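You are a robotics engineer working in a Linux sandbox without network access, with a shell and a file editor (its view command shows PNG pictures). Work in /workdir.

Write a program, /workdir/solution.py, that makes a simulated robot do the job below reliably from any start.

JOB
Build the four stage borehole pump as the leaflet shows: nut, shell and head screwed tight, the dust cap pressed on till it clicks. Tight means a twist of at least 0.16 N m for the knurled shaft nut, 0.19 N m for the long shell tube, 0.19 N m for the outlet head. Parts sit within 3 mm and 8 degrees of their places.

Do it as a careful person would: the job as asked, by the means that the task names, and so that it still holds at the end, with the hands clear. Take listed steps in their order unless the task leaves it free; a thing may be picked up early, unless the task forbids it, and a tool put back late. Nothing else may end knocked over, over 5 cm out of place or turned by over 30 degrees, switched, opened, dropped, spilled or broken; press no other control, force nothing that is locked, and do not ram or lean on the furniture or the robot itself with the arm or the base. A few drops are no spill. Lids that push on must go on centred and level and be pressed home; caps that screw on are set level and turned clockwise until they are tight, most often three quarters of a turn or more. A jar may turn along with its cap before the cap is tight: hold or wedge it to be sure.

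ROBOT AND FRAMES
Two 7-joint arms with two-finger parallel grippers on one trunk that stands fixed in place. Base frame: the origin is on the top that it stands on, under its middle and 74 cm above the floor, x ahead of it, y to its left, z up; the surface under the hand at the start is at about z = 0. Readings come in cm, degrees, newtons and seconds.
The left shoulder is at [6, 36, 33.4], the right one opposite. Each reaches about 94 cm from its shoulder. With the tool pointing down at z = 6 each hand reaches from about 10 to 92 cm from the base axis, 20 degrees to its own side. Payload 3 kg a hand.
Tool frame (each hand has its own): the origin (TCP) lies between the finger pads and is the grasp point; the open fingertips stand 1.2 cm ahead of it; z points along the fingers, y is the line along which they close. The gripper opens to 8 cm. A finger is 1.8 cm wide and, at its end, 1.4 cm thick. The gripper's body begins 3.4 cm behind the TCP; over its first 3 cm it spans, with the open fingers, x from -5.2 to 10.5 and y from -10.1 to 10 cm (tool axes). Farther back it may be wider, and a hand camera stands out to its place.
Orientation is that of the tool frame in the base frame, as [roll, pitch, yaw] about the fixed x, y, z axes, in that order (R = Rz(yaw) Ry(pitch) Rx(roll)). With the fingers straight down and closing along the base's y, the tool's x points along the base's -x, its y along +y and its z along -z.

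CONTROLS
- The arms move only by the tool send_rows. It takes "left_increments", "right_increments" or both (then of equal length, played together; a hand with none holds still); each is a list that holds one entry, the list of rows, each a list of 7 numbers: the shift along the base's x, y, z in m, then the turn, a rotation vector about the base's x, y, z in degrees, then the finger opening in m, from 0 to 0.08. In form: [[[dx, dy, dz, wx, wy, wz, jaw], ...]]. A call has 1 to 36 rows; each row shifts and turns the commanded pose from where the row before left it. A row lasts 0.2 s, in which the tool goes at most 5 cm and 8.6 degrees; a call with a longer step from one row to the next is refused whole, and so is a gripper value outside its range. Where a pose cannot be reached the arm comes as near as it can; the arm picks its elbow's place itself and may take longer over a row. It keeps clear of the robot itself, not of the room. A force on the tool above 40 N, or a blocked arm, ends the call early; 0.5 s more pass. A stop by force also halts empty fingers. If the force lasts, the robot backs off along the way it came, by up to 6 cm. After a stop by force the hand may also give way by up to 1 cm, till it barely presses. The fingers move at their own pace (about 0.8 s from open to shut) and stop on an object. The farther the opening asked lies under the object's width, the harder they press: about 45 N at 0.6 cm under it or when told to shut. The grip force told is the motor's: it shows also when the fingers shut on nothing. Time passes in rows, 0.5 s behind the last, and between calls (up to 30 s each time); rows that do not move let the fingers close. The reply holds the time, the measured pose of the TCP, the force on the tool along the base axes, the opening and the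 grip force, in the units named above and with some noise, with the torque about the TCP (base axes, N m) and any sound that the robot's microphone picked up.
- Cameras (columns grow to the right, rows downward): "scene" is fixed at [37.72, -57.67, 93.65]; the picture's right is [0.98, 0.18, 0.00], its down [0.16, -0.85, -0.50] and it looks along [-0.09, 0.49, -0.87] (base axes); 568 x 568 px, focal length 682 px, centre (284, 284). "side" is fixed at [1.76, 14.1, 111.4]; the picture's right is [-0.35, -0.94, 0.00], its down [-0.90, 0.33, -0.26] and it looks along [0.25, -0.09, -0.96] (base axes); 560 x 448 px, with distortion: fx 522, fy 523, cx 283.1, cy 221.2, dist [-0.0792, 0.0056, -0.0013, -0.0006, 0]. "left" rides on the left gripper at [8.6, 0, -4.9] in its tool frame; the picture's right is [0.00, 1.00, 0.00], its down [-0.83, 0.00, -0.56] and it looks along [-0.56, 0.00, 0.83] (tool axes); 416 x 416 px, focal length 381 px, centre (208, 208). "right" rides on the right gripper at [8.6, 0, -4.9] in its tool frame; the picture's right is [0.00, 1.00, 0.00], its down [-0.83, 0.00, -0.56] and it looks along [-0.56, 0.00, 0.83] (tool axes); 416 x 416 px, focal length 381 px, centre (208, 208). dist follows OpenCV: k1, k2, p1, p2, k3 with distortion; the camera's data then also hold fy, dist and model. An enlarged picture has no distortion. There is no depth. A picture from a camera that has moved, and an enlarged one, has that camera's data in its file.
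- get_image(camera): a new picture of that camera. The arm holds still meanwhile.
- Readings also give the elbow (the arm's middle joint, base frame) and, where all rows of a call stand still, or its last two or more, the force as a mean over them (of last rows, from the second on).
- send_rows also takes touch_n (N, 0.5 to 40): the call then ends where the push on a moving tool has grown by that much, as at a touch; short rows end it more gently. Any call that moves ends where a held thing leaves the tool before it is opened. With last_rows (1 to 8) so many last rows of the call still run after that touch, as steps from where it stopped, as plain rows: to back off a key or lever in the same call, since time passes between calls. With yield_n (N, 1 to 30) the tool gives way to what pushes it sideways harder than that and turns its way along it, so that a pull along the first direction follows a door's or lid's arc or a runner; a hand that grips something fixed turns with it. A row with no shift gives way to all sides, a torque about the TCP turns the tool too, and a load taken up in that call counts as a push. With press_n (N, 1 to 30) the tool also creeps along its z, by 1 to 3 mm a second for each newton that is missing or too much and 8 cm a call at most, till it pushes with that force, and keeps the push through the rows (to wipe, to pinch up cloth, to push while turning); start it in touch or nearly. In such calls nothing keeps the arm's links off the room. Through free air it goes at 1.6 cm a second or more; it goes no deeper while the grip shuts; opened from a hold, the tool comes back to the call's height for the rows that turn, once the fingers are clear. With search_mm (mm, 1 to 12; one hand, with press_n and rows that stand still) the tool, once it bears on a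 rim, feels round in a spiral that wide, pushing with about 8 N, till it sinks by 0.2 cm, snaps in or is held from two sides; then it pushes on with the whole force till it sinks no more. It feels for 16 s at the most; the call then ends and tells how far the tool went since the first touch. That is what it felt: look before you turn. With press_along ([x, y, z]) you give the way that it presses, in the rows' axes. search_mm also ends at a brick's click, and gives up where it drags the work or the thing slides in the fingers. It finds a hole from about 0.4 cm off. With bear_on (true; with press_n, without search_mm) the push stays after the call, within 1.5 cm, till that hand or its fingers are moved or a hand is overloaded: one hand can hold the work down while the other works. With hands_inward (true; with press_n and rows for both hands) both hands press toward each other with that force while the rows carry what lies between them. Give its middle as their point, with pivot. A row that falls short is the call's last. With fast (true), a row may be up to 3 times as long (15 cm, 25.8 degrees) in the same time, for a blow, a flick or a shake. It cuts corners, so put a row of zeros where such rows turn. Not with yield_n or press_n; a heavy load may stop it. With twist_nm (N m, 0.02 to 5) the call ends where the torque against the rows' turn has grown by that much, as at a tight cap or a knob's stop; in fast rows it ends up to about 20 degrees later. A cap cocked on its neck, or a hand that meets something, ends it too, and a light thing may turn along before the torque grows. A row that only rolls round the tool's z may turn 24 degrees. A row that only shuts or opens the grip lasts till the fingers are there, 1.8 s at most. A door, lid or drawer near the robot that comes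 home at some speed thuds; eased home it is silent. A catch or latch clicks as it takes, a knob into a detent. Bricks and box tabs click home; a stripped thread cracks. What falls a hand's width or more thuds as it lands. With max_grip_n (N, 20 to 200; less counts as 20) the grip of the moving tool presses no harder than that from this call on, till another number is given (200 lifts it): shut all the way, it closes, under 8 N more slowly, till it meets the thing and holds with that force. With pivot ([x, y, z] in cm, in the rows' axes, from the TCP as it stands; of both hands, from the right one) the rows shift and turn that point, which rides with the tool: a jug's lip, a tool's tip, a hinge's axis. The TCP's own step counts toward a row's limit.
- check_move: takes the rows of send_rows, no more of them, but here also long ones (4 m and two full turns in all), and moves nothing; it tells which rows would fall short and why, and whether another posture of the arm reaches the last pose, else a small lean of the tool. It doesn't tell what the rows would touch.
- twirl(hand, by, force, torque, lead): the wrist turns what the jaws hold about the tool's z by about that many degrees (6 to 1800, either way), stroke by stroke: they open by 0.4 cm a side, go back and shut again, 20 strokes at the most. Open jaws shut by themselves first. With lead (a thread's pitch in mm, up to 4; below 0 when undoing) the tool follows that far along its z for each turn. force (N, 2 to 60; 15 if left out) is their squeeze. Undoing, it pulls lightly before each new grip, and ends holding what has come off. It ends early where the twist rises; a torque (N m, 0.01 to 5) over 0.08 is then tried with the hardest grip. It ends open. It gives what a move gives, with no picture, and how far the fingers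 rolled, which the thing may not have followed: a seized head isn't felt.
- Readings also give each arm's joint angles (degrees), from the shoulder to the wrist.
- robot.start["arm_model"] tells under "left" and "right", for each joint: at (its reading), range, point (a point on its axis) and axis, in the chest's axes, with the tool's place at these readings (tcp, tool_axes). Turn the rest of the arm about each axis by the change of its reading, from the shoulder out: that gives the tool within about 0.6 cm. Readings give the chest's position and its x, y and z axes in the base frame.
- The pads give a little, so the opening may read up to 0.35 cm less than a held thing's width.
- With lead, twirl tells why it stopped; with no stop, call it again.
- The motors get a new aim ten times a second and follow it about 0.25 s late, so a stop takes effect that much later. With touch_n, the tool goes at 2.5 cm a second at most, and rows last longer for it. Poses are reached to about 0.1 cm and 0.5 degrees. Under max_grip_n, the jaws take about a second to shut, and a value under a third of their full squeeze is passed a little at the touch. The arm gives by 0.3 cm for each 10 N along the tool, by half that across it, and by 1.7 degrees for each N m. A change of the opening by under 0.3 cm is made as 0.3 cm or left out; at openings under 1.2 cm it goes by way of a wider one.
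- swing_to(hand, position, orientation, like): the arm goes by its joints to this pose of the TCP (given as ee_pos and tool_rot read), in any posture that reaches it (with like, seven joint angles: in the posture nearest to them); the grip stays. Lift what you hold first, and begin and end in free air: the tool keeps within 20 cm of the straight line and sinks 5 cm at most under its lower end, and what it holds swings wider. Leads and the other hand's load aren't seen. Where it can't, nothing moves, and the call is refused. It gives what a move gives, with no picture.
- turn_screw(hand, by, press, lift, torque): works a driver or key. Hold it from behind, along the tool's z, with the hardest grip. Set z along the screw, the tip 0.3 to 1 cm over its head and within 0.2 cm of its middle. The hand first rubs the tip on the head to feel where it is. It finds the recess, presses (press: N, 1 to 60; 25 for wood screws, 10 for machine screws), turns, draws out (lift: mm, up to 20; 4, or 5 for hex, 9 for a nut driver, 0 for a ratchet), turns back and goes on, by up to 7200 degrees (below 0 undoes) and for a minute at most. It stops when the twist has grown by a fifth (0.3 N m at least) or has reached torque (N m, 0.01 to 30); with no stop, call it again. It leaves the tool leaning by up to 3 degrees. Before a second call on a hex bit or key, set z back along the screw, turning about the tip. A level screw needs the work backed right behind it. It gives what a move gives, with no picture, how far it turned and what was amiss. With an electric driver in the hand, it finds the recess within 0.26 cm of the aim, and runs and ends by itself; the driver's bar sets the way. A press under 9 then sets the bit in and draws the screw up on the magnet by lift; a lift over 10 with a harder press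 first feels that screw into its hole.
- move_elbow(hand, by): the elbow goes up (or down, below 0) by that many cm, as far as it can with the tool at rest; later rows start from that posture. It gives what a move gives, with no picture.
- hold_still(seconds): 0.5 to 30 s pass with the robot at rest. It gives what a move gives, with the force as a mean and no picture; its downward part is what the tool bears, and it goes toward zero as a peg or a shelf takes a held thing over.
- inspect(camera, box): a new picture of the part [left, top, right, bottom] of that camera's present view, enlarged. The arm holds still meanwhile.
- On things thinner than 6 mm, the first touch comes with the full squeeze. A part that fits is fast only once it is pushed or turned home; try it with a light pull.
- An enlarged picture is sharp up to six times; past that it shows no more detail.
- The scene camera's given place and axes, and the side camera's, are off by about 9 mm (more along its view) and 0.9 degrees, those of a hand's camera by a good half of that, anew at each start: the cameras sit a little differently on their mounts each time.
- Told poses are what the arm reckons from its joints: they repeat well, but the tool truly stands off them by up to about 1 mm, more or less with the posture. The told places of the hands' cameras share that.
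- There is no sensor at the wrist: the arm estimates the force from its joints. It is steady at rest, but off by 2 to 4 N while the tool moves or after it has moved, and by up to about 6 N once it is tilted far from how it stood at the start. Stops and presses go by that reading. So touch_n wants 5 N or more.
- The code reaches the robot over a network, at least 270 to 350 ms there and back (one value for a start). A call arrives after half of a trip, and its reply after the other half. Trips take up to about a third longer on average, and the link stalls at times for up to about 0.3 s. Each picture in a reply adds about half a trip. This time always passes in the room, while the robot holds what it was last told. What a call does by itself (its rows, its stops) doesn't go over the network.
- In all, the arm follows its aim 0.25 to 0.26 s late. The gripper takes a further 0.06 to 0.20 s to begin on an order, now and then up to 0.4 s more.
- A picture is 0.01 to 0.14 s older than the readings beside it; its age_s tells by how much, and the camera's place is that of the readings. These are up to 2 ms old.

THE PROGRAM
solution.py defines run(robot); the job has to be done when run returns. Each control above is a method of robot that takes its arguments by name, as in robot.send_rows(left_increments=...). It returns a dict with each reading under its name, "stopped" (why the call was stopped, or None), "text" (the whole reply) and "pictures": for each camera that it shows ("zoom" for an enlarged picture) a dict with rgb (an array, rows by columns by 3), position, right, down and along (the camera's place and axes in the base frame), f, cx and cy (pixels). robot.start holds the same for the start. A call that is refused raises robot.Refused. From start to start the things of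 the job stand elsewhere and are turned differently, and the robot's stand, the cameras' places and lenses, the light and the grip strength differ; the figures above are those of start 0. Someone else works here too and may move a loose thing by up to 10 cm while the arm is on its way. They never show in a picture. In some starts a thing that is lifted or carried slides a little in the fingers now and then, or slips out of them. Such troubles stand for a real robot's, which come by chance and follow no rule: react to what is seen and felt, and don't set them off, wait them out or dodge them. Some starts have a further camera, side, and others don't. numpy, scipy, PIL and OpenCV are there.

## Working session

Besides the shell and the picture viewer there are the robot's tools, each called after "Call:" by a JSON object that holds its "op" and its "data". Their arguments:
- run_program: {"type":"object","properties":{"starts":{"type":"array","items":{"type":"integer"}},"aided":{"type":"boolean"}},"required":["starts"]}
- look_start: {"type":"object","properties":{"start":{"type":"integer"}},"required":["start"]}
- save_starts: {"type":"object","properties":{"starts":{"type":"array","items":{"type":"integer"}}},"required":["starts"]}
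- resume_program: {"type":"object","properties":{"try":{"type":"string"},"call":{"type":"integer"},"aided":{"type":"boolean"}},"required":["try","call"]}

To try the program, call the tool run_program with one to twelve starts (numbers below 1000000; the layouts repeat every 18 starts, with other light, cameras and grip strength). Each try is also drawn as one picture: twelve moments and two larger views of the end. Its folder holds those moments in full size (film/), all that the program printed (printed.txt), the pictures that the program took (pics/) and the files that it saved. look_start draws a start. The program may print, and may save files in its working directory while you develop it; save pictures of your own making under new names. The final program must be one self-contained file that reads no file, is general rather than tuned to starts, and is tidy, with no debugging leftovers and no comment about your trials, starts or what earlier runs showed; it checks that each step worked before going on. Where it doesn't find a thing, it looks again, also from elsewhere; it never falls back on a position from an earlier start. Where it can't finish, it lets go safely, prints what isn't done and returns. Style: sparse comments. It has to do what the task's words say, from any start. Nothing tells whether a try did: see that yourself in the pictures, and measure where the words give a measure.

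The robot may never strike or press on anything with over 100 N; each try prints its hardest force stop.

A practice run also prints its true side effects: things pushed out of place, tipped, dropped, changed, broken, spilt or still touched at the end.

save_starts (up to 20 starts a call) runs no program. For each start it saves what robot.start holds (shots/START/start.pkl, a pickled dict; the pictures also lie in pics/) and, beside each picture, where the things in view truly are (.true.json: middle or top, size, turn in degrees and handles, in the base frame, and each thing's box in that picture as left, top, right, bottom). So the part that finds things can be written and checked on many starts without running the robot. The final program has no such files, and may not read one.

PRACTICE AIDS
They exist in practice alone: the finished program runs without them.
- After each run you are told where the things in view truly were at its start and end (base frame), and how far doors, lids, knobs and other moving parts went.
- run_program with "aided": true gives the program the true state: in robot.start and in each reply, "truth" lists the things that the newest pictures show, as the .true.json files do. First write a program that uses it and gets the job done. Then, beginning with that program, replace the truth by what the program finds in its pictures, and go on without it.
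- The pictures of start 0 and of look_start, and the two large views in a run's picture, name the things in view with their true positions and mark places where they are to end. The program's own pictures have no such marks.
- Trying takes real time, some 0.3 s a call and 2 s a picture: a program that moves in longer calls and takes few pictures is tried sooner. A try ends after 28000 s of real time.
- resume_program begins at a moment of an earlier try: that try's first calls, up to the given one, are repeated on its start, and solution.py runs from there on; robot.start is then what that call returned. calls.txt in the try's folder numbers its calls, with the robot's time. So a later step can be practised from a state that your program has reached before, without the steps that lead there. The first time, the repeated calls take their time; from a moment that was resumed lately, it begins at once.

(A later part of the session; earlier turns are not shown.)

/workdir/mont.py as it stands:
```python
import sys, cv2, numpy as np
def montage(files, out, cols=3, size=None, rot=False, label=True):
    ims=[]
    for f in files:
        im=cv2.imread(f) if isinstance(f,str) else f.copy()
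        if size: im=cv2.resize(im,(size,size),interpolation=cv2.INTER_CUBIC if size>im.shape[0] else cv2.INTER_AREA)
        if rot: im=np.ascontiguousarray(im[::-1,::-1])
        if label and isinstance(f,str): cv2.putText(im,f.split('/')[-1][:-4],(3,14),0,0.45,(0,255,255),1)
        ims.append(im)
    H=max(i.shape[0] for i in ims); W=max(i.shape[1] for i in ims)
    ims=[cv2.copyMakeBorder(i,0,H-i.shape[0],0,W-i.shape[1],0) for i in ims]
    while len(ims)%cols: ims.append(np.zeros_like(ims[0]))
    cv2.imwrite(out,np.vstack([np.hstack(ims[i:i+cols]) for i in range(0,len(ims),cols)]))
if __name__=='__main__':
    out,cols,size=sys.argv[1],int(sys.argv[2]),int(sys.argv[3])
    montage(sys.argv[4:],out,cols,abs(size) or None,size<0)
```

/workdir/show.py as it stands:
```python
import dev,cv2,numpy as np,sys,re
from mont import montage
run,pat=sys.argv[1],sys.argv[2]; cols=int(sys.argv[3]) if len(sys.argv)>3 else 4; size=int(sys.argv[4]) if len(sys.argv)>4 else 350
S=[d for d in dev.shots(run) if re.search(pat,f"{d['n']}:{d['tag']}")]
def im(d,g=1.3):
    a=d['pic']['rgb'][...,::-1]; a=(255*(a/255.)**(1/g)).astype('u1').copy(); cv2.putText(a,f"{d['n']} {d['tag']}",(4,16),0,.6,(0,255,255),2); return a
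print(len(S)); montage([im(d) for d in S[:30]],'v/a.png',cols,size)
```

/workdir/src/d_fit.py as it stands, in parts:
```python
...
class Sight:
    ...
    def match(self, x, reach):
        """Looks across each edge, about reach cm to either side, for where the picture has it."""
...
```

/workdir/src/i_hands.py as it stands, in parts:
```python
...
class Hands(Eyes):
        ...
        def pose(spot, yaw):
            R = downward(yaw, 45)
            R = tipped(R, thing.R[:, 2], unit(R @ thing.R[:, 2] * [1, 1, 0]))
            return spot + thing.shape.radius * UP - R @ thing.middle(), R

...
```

```bash
cd /workdir; cat > lg.sh <<'EOF'
# compact log of a run
grep -v "get_image\|hold_still\|check every" runs/$1*/my/log.txt | cut -c1-230 | sed 's/send_rows//; s/d\[0.0, 0.0, 0.0\]//; s/w\[-*0.0, -*0.0, -*0.0\]//; s/; the commanded pose.*//; s/ Tz[-0-9.]*//'
EOF
sh lg.sh 035_start18 | tail -62
```

```text
  [270] 550.3  r n4 d[1.13, 0.27, -0.57] w[-3.2, -2.7, 30.5] j0.0  -> [43.11, 23.23, 8.49] [179.3, -49.4, -29.4] F[-3.9, 0.5, -1.0] w4.68 34.9
  [271] 551.8  r n3 d[2.3, 4.83, -1.47] w[-2.8, 12.9, 13.8] j0.0  -> [45.41, 28.15, 6.98] [170.0, -38.2, -8.8] F[-3.4, -2.5, 0.5] w4.68 34.9
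  [272] 553.6  r n5 d[4.23, -7.35, 11.96] w[-3.4, 0.9, 6.6] j0.0  -> [49.63, 20.8, 18.99] [165.8, -37.4, 0.1] F[-3.2, 0.3, -3.0] w4.68 34.8
  [273] 556.4 swing_to r dq 1  -> [34.95, 0.3, 31.99] [151.0, -48.1, -81.0] F[-0.4, -2.3, -0.6] w4.68 34.2
  [274] 558.1 swing_to r dq 0  -> [38.68, 4.45, 22.83] [179.8, -45.1, -120.1] F[0.2, -2.3, 2.4] w4.68 35.0
   tight [-0.13  0.02  0.14  0.01  0.    0.01] 0.46 loose [-0.07  0.03  0.11 -0.27  4.1  -0.  ] 0.48
in hand diffuser [-0.13  0.02  0.14  0.01  0.    0.01] 0.46
pump [ 0.01  0.02 -0.  ] 0.49
  [277] 562.0  r n1 d[0.05, -0.09, -2.33]  j0.0  -> [38.65, 4.39, 20.55] [179.8, -45.2, -120.1] F[-0.5, -3.9, -0.9] w4.68 34.9
  [278] 563.1  r n1 d[0.03, -0.03, 0.0] w[0.1, -0.2, 0.2] j0.0  -> [38.77, 4.35, 20.55] [-179.5, -45.0, -120.0] F[-0.7, -3.5, -1.1] w4.68 34.6
  [279] 564.3  r n1 d[-0.07, -0.0, 0.0] w[0.1, 0.3, -0.3] j0.0  -> [38.64, 4.39, 20.55] [179.6, -44.6, -119.9] F[0.1, -3.8, -1.6] w4.68 35.2
  [280] 565.3  r n1 d[0.03, -0.03, 0.0] w[-0.4, -0.0, 0.1] j0.0  -> [38.72, 4.28, 20.55] [179.8, -45.2, -120.0] F[0.9, -4.3, -0.6] w4.68 34.8
  [281] 572.6  r n32 d[0.0, 0.0, -7.95]  j0.0 {'touch_n': 7} -> [38.69, 4.29, 12.58] [179.8, -45.1, -120.0] F[0.3, -4.3, 0.6] w4.68 34.6
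sunk diffuser goal 10.75 at 10.73 False
  [282] 573.9  r n1   j6.1  -> [38.68, 4.29, 12.58] [179.8, -45.1, -120.0] F[0.5, -4.4, 0.9] w6.16 0.1
  [283] 575.6  r n4 d[0.0, 0.0, 9.47]  j6.1  -> [38.64, 4.25, 22.1] [179.8, -45.0, -120.0] F[0.7, -3.0, -1.6] w6.16 0.0
  [284] 578.6 swing_to r dq 3  -> [36.08, 0.06, 22.65] [179.9, 7.7, -120.1] F[1.3, 0.4, -1.5] w6.16 0.0
  [286] inspect right diffuser
  [287] 583.6 swing_to r dq 4  -> [41.56, 0.47, 22.7] [180.0, 7.7, -49.9] F[-0.7, 0.1, -1.9] w6.16 0.1
  [289] inspect right diffuser
measured diffuser [-0.01 -0.03  0.   -0.02 -0.05  0.13  2.53  2.64  0.03] 0.31
    TRUE diffuser plate [38.5, 3.9, 11.1] 75.0 180 [10.6, 11.6]
## state 289 bowl t=585.0 real=447 cpu=77
== bowl [27.5  3.5 -0. ] 1.64 ('right', 110, 45) [104.  33. -32. 119. -11.  70. -33.]
  [290] 588.5  r n1   j6.7  -> [41.54, 0.47, 22.69] [180.0, 7.7, -50.0] F[-0.6, 0.4, -2.0] w6.76 0.0
  [291] 594.0 swing_to r dq 9  -> [27.23, 11.46, 23.98] [179.8, 0.2, -44.2] F[2.2, -2.1, -2.5] w6.76 0.1
  [292] 597.0 swing_to r dq 4  -> [24.66, -0.11, 26.26] [168.4, -45.1, -83.7] F[0.6, -4.1, -0.7] w6.76 0.0
  [293] 599.3  r n6 d[0.16, 0.07, -17.91] w[-0.8, 4.0, 27.1] j6.7  -> [24.83, -0.01, 8.37] [162.5, -44.2, -52.4] F[-4.2, -3.7, -0.3] w6.76 0.0
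  [294] 600.5  r n2 d[2.19, 5.0, 1.36] w[5.3, -11.1, -5.4] j6.7  -> [27.0, 5.01, 9.71] [-179.8, -44.8, -70.1] F[-2.2, -2.9, -0.9] w6.76 0.1
  [296] inspect right bowl
located bowl [27.56  3.43  0.81] [ 0.04 -0.07  0.02] 0.81
  [298] 606.6  r n7 d[0.43, -1.32, -6.39]  j6.7 {'touch_n': 9} -> [27.41, 3.6, 3.3] [-179.9, -44.8, -70.0] F[-2.3, -2.5, 0.7] w6.76 0.1
  [299] 608.0  r n3 d[0.0, 0.0, -1.5]  j6.7 {'touch_n': 9} -> [27.39, 3.62, 1.81] [-179.9, -44.8, -69.9] F[-3.0, -3.4, 1.3] w6.76 0.0
  [300] 609.2  r n1 d[0.02, 0.03, 0.02] w[-0.2, -0.0, -0.1] j6.7  -> [27.41, 3.65, 1.82] [179.8, -45.1, -70.1] F[-2.7, -4.6, 1.2] w6.76 0.0
  [301] 611.2  r n1   j0.0 {'max_grip_n': 200} -> [27.41, 3.68, 1.83] [179.8, -45.1, -70.1] F[-2.9, -4.9, 1.3] w4.68 34.6
  [302] 612.7  r n3 d[0.0, 0.0, 1.5]  j0.0  -> [27.43, 3.68, 3.34] [179.8, -45.0, -70.1] F[-1.8, -3.9, -2.7] w4.68 34.8
  [303] 614.6  r n5 d[-0.45, 1.29, 6.37]  j0.0  -> [26.99, 4.98, 9.72] [179.8, -45.1, -70.1] F[-4.8, -2.6, -1.2] w4.68 35.3
  [304] 618.2  r n2 d[-2.19, -5.01, -1.38] w[-5.3, 11.2, 5.4] j0.0  -> [24.79, -0.0, 8.34] [162.7, -44.2, -52.6] F[-0.5, -3.3, -1.1] w4.68 34.9
  [305] 620.3  r n6 d[-0.16, -0.07, 17.91] w[0.8, -4.0, -27.1] j0.0  -> [24.55, -0.08, 26.3] [168.3, -45.2, -83.6] F[-1.2, -2.3, -1.4] w4.68 35.0
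  [306] 622.8 swing_to r dq 1  -> [38.62, 4.44, 23.01] [179.8, -45.2, -119.7] F[-0.4, -2.5, -0.9] w4.68 34.8
   tight [ 0.08  0.03 -0.05 -0.02  0.18 -0.  ] 0.66 loose [ 0.08  0.03 -0.05 -0.04  0.47 -0.  ] 0.67
in hand bowl [ 0.08  0.03 -0.05 -0.02  0.18 -0.  ] 0.66
pump [ 0.    0.02 -0.01] 0.48
  [309] 627.0  r n1 d[-0.01, -0.11, -2.64] w[0.1, -0.1, 0.0] j0.0  -> [38.6, 4.36, 20.44] [-179.6, -44.6, -120.1] F[0.3, -1.2, 0.4] w4.68 34.6
  [310] 628.1  r n1 d[0.03, -0.02, -0.04] w[-0.0, 0.3, -0.1] j0.0  -> [38.62, 4.36, 20.3] [-180.0, -44.7, -119.9] F[-0.1, -2.9, 0.6] w4.68 34.7
  [311] 629.2  r n1 d[0.01, -0.02, 0.07] w[-0.1, 0.0, -0.1] j0.0  -> [38.71, 4.25, 20.48] [179.6, -45.0, -120.0] F[0.6, -2.3, -1.7] w4.68 35.3
  [312] 630.3  r n1 d[-0.06, 0.06, -0.07] w[0.0, -0.3, 0.2] j0.0  -> [38.62, 4.4, 20.33] [179.7, -45.0, -120.0] F[1.2, -3.2, -0.9] w4.68 34.9
  [313] 637.3  r n29 d[0.0, 0.0, -7.09]  j0.0 {'touch_n': 7} -> [38.62, 4.37, 13.44] [179.7, -45.0, -120.0] F[1.2, -3.3, 2.5] w4.68 34.7
      >> stopped in row 29 (right hand): the force on the tool changed by as much as was asked
sunk bowl goal 11.55 at 11.75 True
  [314] 638.8  r n1   j6.1  -> [38.62, 4.38, 13.43] [-179.7, -44.9, -120.4] F[0.6, -3.6, 1.6] w6.08 0.1
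  [315] 640.3  r n3 d[0.0, 0.0, 8.45]  j6.1  -> [38.62, 4.32, 21.92] [-179.6, -44.7, -120.5] F[0.3, -1.7, -0.4] w6.08 0.0
  [316] 643.3 swing_to r dq 2  -> [36.38, 0.51, 23.19] [179.9, 7.8, -120.0] F[0.8, 1.7, -0.7] w6.08 0.0
  [318] inspect right bowl
  [319] 648.9 swing_to r dq 0  -> [42.14, 2.08, 23.18] [179.9, 7.9, -30.1] F[-1.5, 0.3, -1.7] w6.08 0.1
  [321] inspect right bowl
measured bowl [-0.01 -0.03 -0.02 -0.07  0.04  0.45  0.13 -0.04 -1.2 ] 0.62
    TRUE stage bowl [38.4, 4.0, 12.4] -108.0 0 [11.6, 13.2]
Stopped: the bowl does not sit in its place.
  [322] 655.7 swing_to r dq 1  -> [36.12, -61.3, 41.54] [-180.0, 0.0, 139.9] F[1.0, -1.0, -1.1] w6.08 0.1
Not fitted: bowl, impeller, diffuser, bowl, impeller, diffuser, bearing, nut, tube, head, valve, cap.
## end 322 real=513 cpu=86
```

```bash
cd /workdir; sh lg.sh 035_start27 | sed -n '/## state/,$p' | head -60
```

```text
## state 53 sleeve t=103.4 real=101 cpu=36
== sleeve [ 8.7 17.5 -0. ] 1.38 ('right', 340, 45) [  7.  51.  61. 133.   2.  26.  78.]
  [54] 128.2  r n1   j7.2  -> [35.43, -5.69, 21.15] [-179.9, 21.8, -109.4] F[-1.3, -2.4, 2.9] w7.2 0.0
  [55] 132.4 swing_to r dq 4  -> [27.14, 11.47, 39.98] [-179.9, 0.0, 175.8] F[-0.1, -2.4, 0.0] w7.2 0.1
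  [56] 135.3 swing_to r dq 0  -> [13.41, 15.81, 8.97] [179.9, -45.1, 160.0] F[0.5, -0.7, 0.8] w7.2 0.1
  [58] inspect right sleeve
located sleeve [ 8.65 17.45  1.4 ] [-0.07 -0.03  0.  ] 0.63
  [60] 141.2  r n7 d[-4.36, 1.63, -4.6]  j7.2 {'touch_n': 9} -> [9.06, 17.37, 4.34] [179.9, -45.2, 160.0] F[1.4, 0.2, 2.1] w7.2 0.0
  [61] 142.8  r n3 d[0.0, 0.0, -1.5]  j7.2 {'touch_n': 9} -> [9.0, 17.4, 2.82] [179.9, -45.2, 160.1] F[-0.3, -1.4, 2.0] w7.2 0.1
  [62] 143.8  r n1 d[0.01, 0.01, 0.05] w[-0.1, -0.1, -0.0] j7.2  -> [9.02, 17.4, 2.92] [179.9, -45.1, 160.0] F[0.4, -2.1, 1.2] w7.2 0.1
  [63] 144.9  r n1 d[-0.01, 0.01, -0.03] w[-0.1, -0.1, 0.1] j7.2  -> [8.94, 17.41, 2.95] [-179.6, -44.6, 159.7] F[0.1, 0.0, 0.5] w7.2 0.0
  [64] 146.0  r n1 d[0.06, 0.01, -0.06] w[0.3, 0.2, 0.0] j7.2  -> [9.06, 17.43, 2.83] [179.6, -44.9, 160.2] F[-0.9, -0.2, 0.6] w7.2 0.0
  [65] 148.0  r n1   j0.0 {'max_grip_n': 200} -> [9.07, 17.44, 2.83] [179.6, -44.9, 160.2] F[-0.7, -0.2, 0.5] w5.26 24.5
  [66] 149.5  r n3 d[0.0, 0.0, 1.5]  j0.0  -> [9.04, 17.39, 4.33] [179.6, -44.9, 160.2] F[-1.3, 0.2, -0.1] w5.26 24.9
  [67] 151.3  r n5 d[4.31, -1.66, 4.65]  j0.0  -> [13.38, 15.79, 8.95] [179.7, -44.9, 160.2] F[-0.6, -2.5, 1.3] w5.26 25.0
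  [68] 157.2 swing_to r dq 2  -> [16.94, 0.29, 14.06] [-163.8, -28.2, 160.0] F[-0.6, 0.9, 1.6] w5.26 25.3
  [69] 161.1 swing_to r dq 2  -> [39.93, -8.37, 39.3] [-160.3, -43.2, -156.2] F[1.3, -1.4, 0.2] w1.32 0.2
      >> heard: thud
      >> stopped (right hand): the held thing left the tool
amiss: slipped out
  [70] 163.0  r n1   j7.2  -> [39.92, -8.37, 39.29] [-160.3, -43.2, -156.2] F[1.3, -1.3, 0.2] w7.18 0.1
  [71] 165.9  r n2 d[0.0, 0.0, 5.0]  j7.2 {'touch_n': 9} -> [39.89, -8.37, 44.28] [-160.3, -43.2, -156.2] F[3.1, -0.8, -1.0] w7.18 0.1
  [72] 167.9 swing_to r dq 0  -> [40.98, -8.35, 37.32] [-180.0, -29.4, -179.9] F[0.3, 0.2, 2.9] w7.18 0.0
found sleeve [ 51.  -24.    1.4] True
== sleeve [ 51. -24.   0.] 1.35 ('right', 290, 45) [-65.  45.  59. 131.   2.  45.  61.]
  [75] 171.5  r n1   j7.2  -> [40.99, -8.35, 37.33] [-180.0, -29.3, -179.8] F[0.2, 0.2, 2.9] w7.18 0.0
  [76] 175.4 swing_to r dq 3  -> [57.97, -36.0, 40.02] [-179.9, -0.2, 179.9] F[0.2, 2.1, 0.7] w7.18 0.0
  [77] 178.0 swing_to r dq 3  -> [52.64, -28.71, 8.93] [-179.9, -44.9, 109.8] F[-2.6, -3.4, 0.8] w7.18 0.1
  [79] inspect right sleeve
located sleeve [ 51.1  -24.05   1.4 ] [ 0.14 -0.01  0.01] 0.33
amiss: unseen
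  [80] 183.9 swing_to r dq 8  -> [46.92, -19.2, 40.39] [179.8, -29.0, -179.8] F[0.7, -2.6, 1.2] w7.18 0.0
  [81] 185.4  r n3 d[5.11, -4.78, -3.0]  j7.2  -> [52.05, -24.08, 37.39] [179.7, -29.1, -179.9] F[-0.4, 0.4, 2.6] w7.18 0.1
found sleeve [ 51.4 -24.1   1.4] True
== sleeve [ 51.4 -24.1   0. ] 1.4 ('right', 250, 45) [-80.  50.  67. 155.  -1.   3.  88.]
  [84] 188.8  r n1   j7.2  -> [52.07, -24.03, 37.38] [179.8, -29.1, -179.9] F[0.1, 0.3, 2.2] w7.18 0.1
  [85] 191.1 swing_to r dq 2  -> [57.96, -36.05, 40.04] [-179.9, 0.0, 180.0] F[0.2, 0.8, 1.3] w7.18 0.1
  [86] 194.4 swing_to r dq 2  -> [59.52, -27.03, 14.05] [-179.8, -44.7, 69.8] F[-3.8, -0.6, 1.0] w7.18 0.1
  [87] 196.0  r n4 d[-9.86, -1.65, -5.0]  j7.2  -> [49.61, -28.66, 8.98] [-180.0, -44.8, 69.9] F[-1.0, -2.6, 2.9] w7.18 0.0
  [89] inspect right sleeve
located sleeve [ 51.15 -24.06   1.41] [-0.2  -0.    0.02] 0.34
amiss: unseen
  [90] 202.0 swing_to r dq 1  -> [58.03, -36.05, 40.0] [179.8, 0.1, -179.7] F[0.1, 0.6, -0.4] w7.18 0.0
  [91] 204.3 swing_to r dq 7  -> [52.33, -23.53, 37.36] [-179.9, -29.4, -150.2] F[0.7, -0.4, 2.3] w7.18 0.2
found sleeve [ 51.4 -23.8   1.4] True
== sleeve [ 51.4 -23.8  -0. ] 1.45 ('right', 270, 45) [-75.  48.  65. 143.   1.  25.  74.]
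  [94] 207.7  r n1   j7.2  -> [52.35, -23.53, 37.33] [-179.9, -29.4, -150.2] F[0.5, -0.9, 1.1] w7.18 0.0
  [95] 210.4 swing_to r dq 1  -> [58.04, -36.05, 39.94] [-180.0, -0.2, 179.9] F[-1.7, 0.5, 1.2] w7.18 0.1
  [96] 213.2 swing_to r dq 3  -> [51.38, -28.72, 8.97] [-179.8, -45.1, 89.7] F[-3.3, -4.2, 1.0] w7.18 0.2
  [98] inspect right sleeve
located sleeve [ 51.11 -24.03   1.38] [-0.31 -0.28 -0.01] 0.33
amiss: unseen
  [99] 219.5 swing_to r dq 8  -> [47.29, -19.05, 40.4] [-180.0, -28.9, -179.7] F[-0.6, 0.0, 0.9] w7.18 0.0
  [100] 220.9  r n3 d[5.22, -4.66, -3.0]  j7.2  -> [52.48, -23.74, 37.32] [179.9, -29.1, -179.8] F[-2.0, -0.1, 2.7] w7.18 0.2
  [103] 225.5 swing_to r dq 0  -> [36.1, -61.4, 41.53] [180.0, 0.0, 139.8] F[1.6, 1.1, 1.1] w7.18 0.0
  [104] 228.8 swing_to l dq 3  -> [47.74, -17.41, 36.61] [179.8, -16.0, 120.0] F[-1.1, 0.0, 1.5] w8.0 0.0
  [107] 234.2 swing_to l dq 0  -> [44.6, 36.03, 57.99] [177.6, 6.5, 159.6] F[-1.5, -1.3, 1.8] w8.0 0.0
  [108] 236.8 swing_to r dq 1  -> [54.95, -29.34, 37.34] [-179.7, -29.3, -150.2] F[-0.4, -1.0, 1.4] w7.18 0.0
  [111] 241.7  r n7 d[-12.41, 16.41, -0.0] w[-0.0, 0.0, 30.0] j7.2  -> [42.51, -13.02, 37.35] [179.9, -29.3, -119.9] F[3.4, -1.2, 0.8] w7.18 0.0
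  [114] 246.7  r n10 d[2.55, -28.96, 0.0] w[-0.0, -0.0, -60.0] j7.2  -> [45.17, -42.14, 37.32] [179.8, -29.3, -179.8] F[1.4, 2.1, 0.7] w7.18 0.1
```

```bash
cd /workdir; sh lg.sh 035_start18 | tail -100 | head -40; python3 show.py 035_start27 '^(58|74|79|89):' 4 350; cp v/a.png v/b.png; python3 show.py 035_start18 '^(2[4-8][0-9]):' 4 350
```

```text
== diffuser [36.1 25.4  0. ] 0.87 ('left', 340, 45) [ 19.  24.   0. 129.  -0.  72.  -0.]
  [233] 480.5 swing_to r dq 1  -> [36.13, -54.29, 44.56] [-180.0, 0.1, 140.1] F[2.7, -2.4, -1.4] w2.78 0.0
  [234] 482.0  r n3 d[0.02, -7.0, -3.0]  j2.8  -> [36.14, -61.3, 41.59] [-180.0, 0.0, 140.1] F[-0.7, 0.9, -0.3] w2.78 0.0
  [235] 484.3  l n1   j6.7  -> [44.63, 36.04, 57.95] [177.8, 6.9, 159.9] F[-0.4, -0.2, 1.4] w6.71 0.0
  [236] 486.9 swing_to l dq 1  -> [40.73, 23.72, 7.74] [179.9, -45.1, 160.1] F[0.4, -0.6, -0.8] w6.71 0.0
  [238] inspect left diffuser
located diffuser [36.16 25.26  0.57] [ 0.06 -0.14  0.07] 0.64
  [240] 493.1  l n7 d[-4.24, 1.41, -4.57]  j6.7 {'touch_n': 9} -> [36.47, 25.09, 3.23] [179.9, -45.0, 160.0] F[1.0, -1.0, -0.1] w6.71 0.1
  [241] 494.8  l n4 d[-0.0, 0.0, -1.5]  j6.7 {'touch_n': 9} -> [36.5, 25.1, 1.67] [179.9, -45.0, 160.0] F[-0.2, -1.6, -0.8] w6.71 0.0
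  [242] 495.9  l n1 d[0.01, 0.02, 0.04] w[-0.1, 0.0, 0.1] j6.7  -> [36.52, 25.07, 1.79] [179.9, -45.0, 160.0] F[-0.7, -0.6, -0.5] w6.71 0.1
  [243] 497.0  l n1 d[-0.01, 0.05, -0.06] w[-0.1, 0.0, 0.1] j6.7  -> [36.52, 25.23, 1.67] [179.9, -45.1, 160.0] F[-0.8, -0.8, -1.0] w6.71 0.1
  [244] 498.1  l n1 d[-0.01, -0.08, 0.04] w[-0.1, -0.1, 0.1] j6.7  -> [36.5, 25.1, 1.69] [179.9, -45.0, 160.0] F[-0.3, -0.5, -0.7] w6.71 0.0
  [245] 499.9  l n1   j0.0 {'max_grip_n': 200} -> [36.51, 25.09, 1.78] [180.0, -45.0, 160.0] F[-1.5, -0.7, 4.1] w4.68 35.2
  [246] 501.4  l n3 d[0.0, 0.0, 1.5]  j0.0  -> [36.5, 25.09, 3.24] [180.0, -45.0, 160.0] F[0.0, -1.1, -0.6] w4.68 34.3
  [247] 503.2  l n5 d[4.25, -1.4, 4.56]  j0.0  -> [40.78, 23.71, 7.81] [179.9, -45.0, 160.0] F[-1.3, 0.3, -1.8] w4.68 34.4
  [248] 505.6 swing_to l dq 21  -> [42.69, 14.43, 17.18] [179.4, -44.2, 152.0] F[0.5, 0.0, -0.4] w0.13 0.0
      >> stopped (left hand): the held thing left the tool
amiss: slipped out
  [249] 507.3  l n1   j6.7  -> [42.66, 14.57, 17.05] [179.4, -44.3, 152.1] F[-0.2, -0.9, 1.1] w6.71 0.0
  [250] 510.2  l n2 d[0.0, 0.0, 5.0]  j6.7 {'touch_n': 9} -> [42.65, 14.6, 22.02] [179.4, -44.3, 152.1] F[-0.8, -1.4, -1.9] w6.71 0.1
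  [251] 512.4  l n6 d[0.92, -0.38, 15.17] w[-7.7, -12.9, -1.6] j6.7  -> [43.57, 14.23, 37.28] [-180.0, -29.4, 150.3] F[-1.2, -0.1, -0.6] w6.71 0.1
found diffuser [43.6 20.2  0.5] True
== diffuser [43.6 20.2 -0. ] 1.53 ('right', 120, 45) [ 80.  66. -22.  55. -15.  88. -50.]
  [254] 518.2 swing_to l dq 0  -> [44.67, 35.94, 57.98] [177.6, 6.8, 159.8] F[-0.5, 0.7, 0.3] w6.71 0.0
  [255] 519.6  r n1   j6.7  -> [36.12, -61.24, 41.53] [-179.9, 0.1, 140.1] F[1.1, 2.0, -0.5] w6.68 0.1
  [256] 524.1 swing_to r dq 4  -> [43.43, 0.17, 39.99] [179.9, -0.1, 153.8] F[1.5, -1.7, 0.3] w6.68 0.1
  [257] 527.9 swing_to r dq 1  -> [39.4, 9.32, 17.03] [179.9, -45.0, -60.1] F[-2.0, -3.7, 0.2] w6.68 0.1
  [258] 530.0  r n6 d[2.56, 13.76, -8.0]  j6.7  -> [41.93, 23.09, 9.01] [179.9, -44.9, -60.3] F[-2.0, -3.8, -0.2] w6.68 0.1
  [260] inspect right diffuser
located diffuser [43.53 20.33  0.39] [-0.08  0.09 -0.1 ] 0.55
  [262] 536.1  r n7 d[1.37, -2.56, -5.88]  j6.7 {'touch_n': 9} -> [43.39, 20.46, 3.16] [180.0, -44.9, -60.2] F[-3.8, -2.1, 0.9] w6.68 0.1
  [263] 537.6  r n3 d[-0.0, -0.0, -1.5]  j6.7 {'touch_n': 9} -> [43.39, 20.44, 1.67] [180.0, -44.9, -60.2] F[-2.5, -3.0, 2.5] w6.68 0.1
  [264] 538.6  r n1 d[-0.04, 0.06, -0.05] w[-0.1, -0.0, 0.2] j6.7  -> [43.3, 20.54, 1.63] [-180.0, -44.9, -59.7] F[-2.2, -3.9, 1.2] w6.68 0.2
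  [265] 539.7  r n1 d[0.04, -0.02, -0.02] w[-0.1, -0.0, -0.2] j6.7  -> [43.45, 20.49, 1.6] [-180.0, -44.9, -59.7] F[-2.4, -3.6, 1.4] w6.68 0.0
  [266] 540.8  r n1 d[-0.08, 0.02, 0.01] w[-0.1, -0.0, -0.2] j6.7  -> [43.34, 20.54, 1.6] [180.0, -44.9, -60.3] F[-2.5, -3.2, 1.9] w6.68 0.1
  [267] 542.8  r n1   j0.0 {'max_grip_n': 200} -> [43.34, 20.53, 1.59] [180.0, -44.9, -60.2] F[-2.3, -3.2, 2.0] w4.68 34.8
  [268] 544.3  r n3 d[0.0, 0.0, 1.5]  j0.0  -> [43.32, 20.51, 3.13] [180.0, -44.9, -60.2] F[-3.5, -1.8, -1.9] w4.68 34.9
  [269] 546.2  r n5 d[-1.29, 2.5, 5.95]  j0.0  -> [41.93, 23.0, 9.01] [-180.0, -45.4, -60.3] F[-3.7, -4.9, -0.8] w4.68 34.9
  [270] 550.3  r n4 d[1.13, 0.27, -0.57] w[-3.2, -2.7, 30.5] j0.0  -> [43.11, 23.23, 8.49] [179.3, -49.4, -29.4] F[-3.9, 0.5, -1.0] w4.68 34.9
  [271] 551.8  r n3 d[2.3, 4.83, -1.47] w[-2.8, 12.9, 13.8] j0.0  -> [45.41, 28.15, 6.98] [170.0, -38.2, -8.8] F[-3.4, -2.5, 0.5] w4.68 34.9
4
5
```

View /workdir/v/a.png

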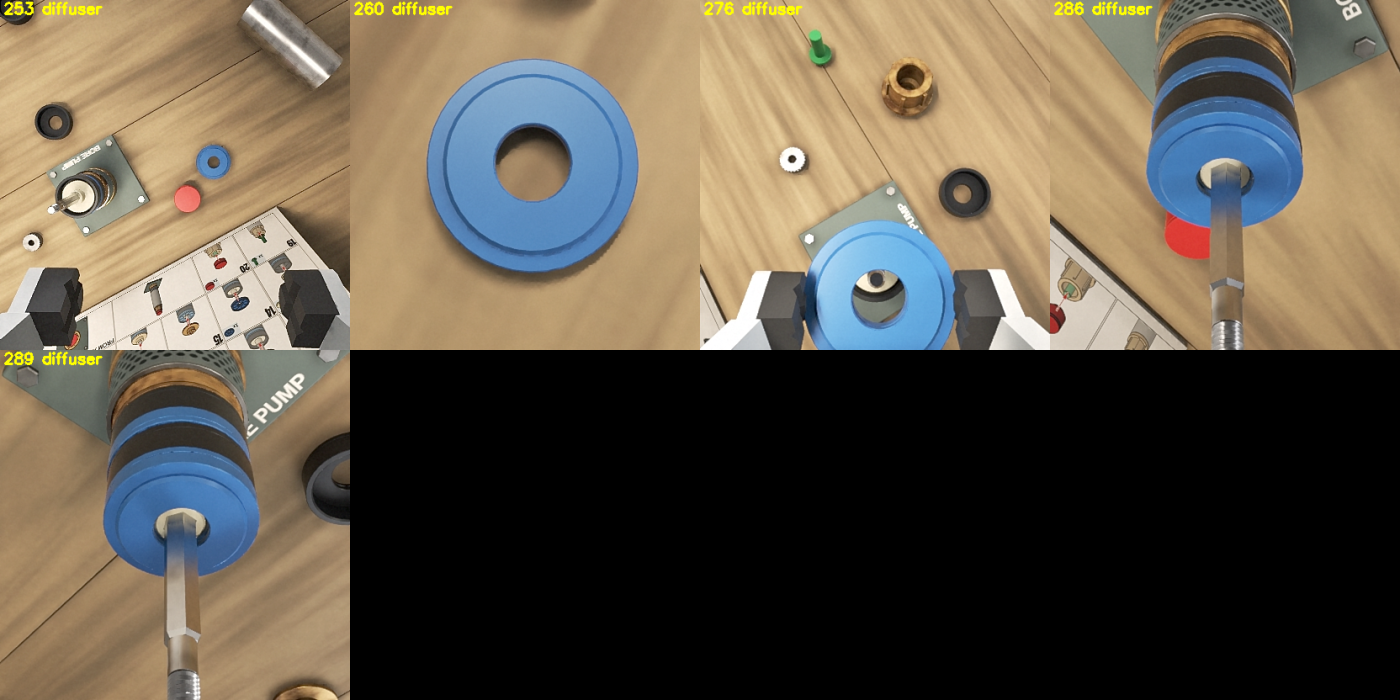

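View /workdir/v/b.png

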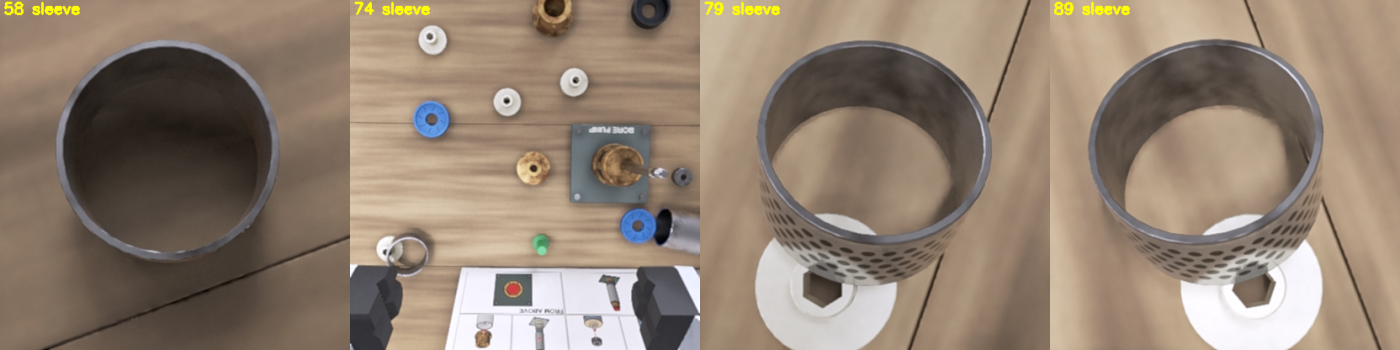

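```bash
cd /workdir; sh lg.sh 035_start22 | grep -B6 -A8 "amiss: lost" | cut -c1-170 | grep -v "^  \[.*r n1 d\|^  \[.*l n1 d" | head -60; cat > /tmp/carry.py <<'EOF'
import sys,re,glob
for run in sys.argv[1:]:
    L=open(glob.glob(f'/workdir/runs/{run}*/my/log.txt')[0]).read().splitlines(); out=[]; cur=None
    for l in L:
        if l.startswith('== ') and '[' in l: kind=l.split()[1]
        m=re.match(r'  \[\d+\] ([\d.]+) (\w+) .*-> \[([-\d.]+), ([-\d.]+), ([-\d.]+)\].* w([\d.]+) ([\d.]+)$',l)
        if m:
            t,name,z,f=float(m[1]),m[2],float(m[5]),float(m[7])
            if f>8:
                if cur is None: cur=[kind,t,[]]
                if name=='swing_to' or 'w[0.0, 0.0, 0.0]' not in l and ' n1 ' not in l: cur[2].append(round(z))
            elif cur: out.append(f'{cur[0][:4]} {t-cur[1]:.0f}s {cur[2]}'); cur=None
    print(run,'; '.join(out))
EOF
python3 /tmp/carry.py 034 035_start22 035_start18
```

```text
  [230] 472.4  l n1   j0.0 {'max_grip_n': 200} -> [21.32, 19.1, 1.7] [-179.9, -44.6, 130.1] F[-1.9, -1.3, 1.1] w4.8 32.0
  [231] 473.8  l n3 d[0.0, 0.0, 1.5]  j0.0  -> [21.3, 19.1, 3.18] [-179.9, -44.6, 130.1] F[-0.3, -1.3, -0.3] w4.8 32.1
  [232] 475.4  l n5 d[2.81, -3.55, 4.52]  j0.0  -> [23.66, 16.16, 6.97] [-179.9, -44.5, 130.0] F[-0.8, -0.9, -0.8] w2.85 0.1
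      >> stopped in row 5 (left hand): the held thing left the tool
amiss: lost
  [233] 477.0  l n1   j6.7  -> [23.64, 16.18, 6.95] [-179.9, -44.6, 130.0] F[-1.0, -0.9, -0.8] w6.75 0.1
== diffuser [21.1 19.3  0. ] 0.58 ('left', 310, 45) [ 48.  13.   1. 147.  -1.  64.  -0.]
  [235] 480.0  l n1   j6.7  -> [24.2, 15.56, 7.8] [-179.9, -44.6, 130.0] F[-0.5, -2.2, -1.3] w6.75 0.0
  [238] inspect left diffuser
located diffuser [21.56 19.26  0.55] [ 0.45 -0.06  0.  ] 0.04
amiss: unseen
--
  [273] inspect left bowl
located bowl [49.66 38.21  0.85] [ 0.01 -0.1   0.05] 0.64
  [275] 552.6  l n7 d[-1.05, 0.49, -6.36]  j6.7 {'touch_n': 9} -> [49.9, 37.99, 3.36] [179.7, -45.0, 150.2] F[-0.2, -0.9, 0.1] w6.72 0.0
  [276] 554.2  l n4 d[-0.0, -0.0, -1.5]  j6.7 {'touch_n': 9} -> [49.92, 37.99, 1.84] [179.8, -45.0, 150.1] F[-0.1, -0.4, -0.6] w6.72 0.1
  [278] 557.0  l n1   j0.0 {'max_grip_n': 200} -> [49.98, 38.05, 1.85] [-179.6, -44.9, 149.7] F[-0.1, -1.0, -0.8] w0.0 24.9
amiss: lost
  [279] 558.6  l n1   j6.7  -> [49.98, 38.05, 1.84] [-179.6, -44.9, 149.7] F[-0.1, -1.0, -0.8] w6.72 0.1
  [280] 560.1  l n3 d[1.02, -0.51, 7.85]  j6.7  -> [51.02, 37.47, 9.73] [-179.6, -44.8, 149.7] F[-1.5, 0.0, -0.9] w6.72 0.1
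== bowl [49.7 38.2  0.1] 0.92 ('left', 330, 45) [  5.  29.   1. 115. -18.  78. -14.]
  [281] 562.5  l n1   j6.7  -> [51.03, 37.48, 9.7] [-179.6, -44.9, 149.7] F[-1.4, 0.0, -0.7] w6.72 0.0
  [284] inspect left bowl
located bowl [49.72 38.19  0.85] [ 0.06 -0.02  0.  ] 0.01
amiss: unseen
034 slee 27s [32, 24, 24]; bowl 23s [24, 23, 23]; impe 18s [23, 23]; diff 24s [24, 23, 23]; bowl 26s [24, 23, 23]; impe 21s [26, 23, 23]; diff 20s [31, 23, 23]; bowl 22s [26, 23, 23]; impe 22s [31, 23]; diff 18s [31, 23]; bowl 17s [31, 23, 23]; impe 22s [13, 31, 23, 23]; diff 19s [23, 23]; bear 20s [13, 31, 23]; nut 17s [24, 23, 23]; nut 10s [18, 18, 18, 18, 18, 18]; tube 20s [40, 25, 17, 13, 12]; tube 23s [33, 33]; tube 5s [18, 18]; head 14s [24, 26, 25]; head 4s [22, 22]; valv 19s [28, 10, 10, 6]; valv 18s [30, 30]; cap 22s [36, 28, 28]
035_start22 slee 26s [32, 24, 24]; bowl 27s [24, 23, 23]; impe 18s [31, 23, 23]; diff 25s [25, 23, 23]; bowl 25s [31, 23, 23]; impe 19s [18, 23, 23]; diff 3s []; diff 24s [26, 23, 23]; bowl 2s []; bowl 21s [39, 23]; impe 18s [23, 23]; diff 16s [23, 23]; bowl 23s [17, 23, 23]; impe 20s [18, 23, 23]; diff 15s [23, 23]; bear 15s [23, 23]; nut 19s [17, 23, 23]; nut 9s [18, 18, 18, 18, 18, 18]; tube 26s [9, 13, 33, 17, 17, 13, 12]; tube 24s [33, 33]; tube 6s [18, 18, 18, 18]; head 18s [28, 25, 25]; head 2s [22]; valv 20s [15, 40, 10, 10, 6, 4]; valv 19s [33, 30, 30]; cap 20s [13, 36, 28, 28]
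035_start18 slee 28s [18, 24, 24]; bowl 28s [16, 23, 23]; impe 22s [18, 23, 23]; diff 27s [24, 23, 23]; bowl 29s [31, 23, 23]; impe 20s [22, 23, 23]; diff 6s []; diff 31s [8, 7, 19, 32, 23, 23]; bowl 28s [8, 26, 23, 23]
```

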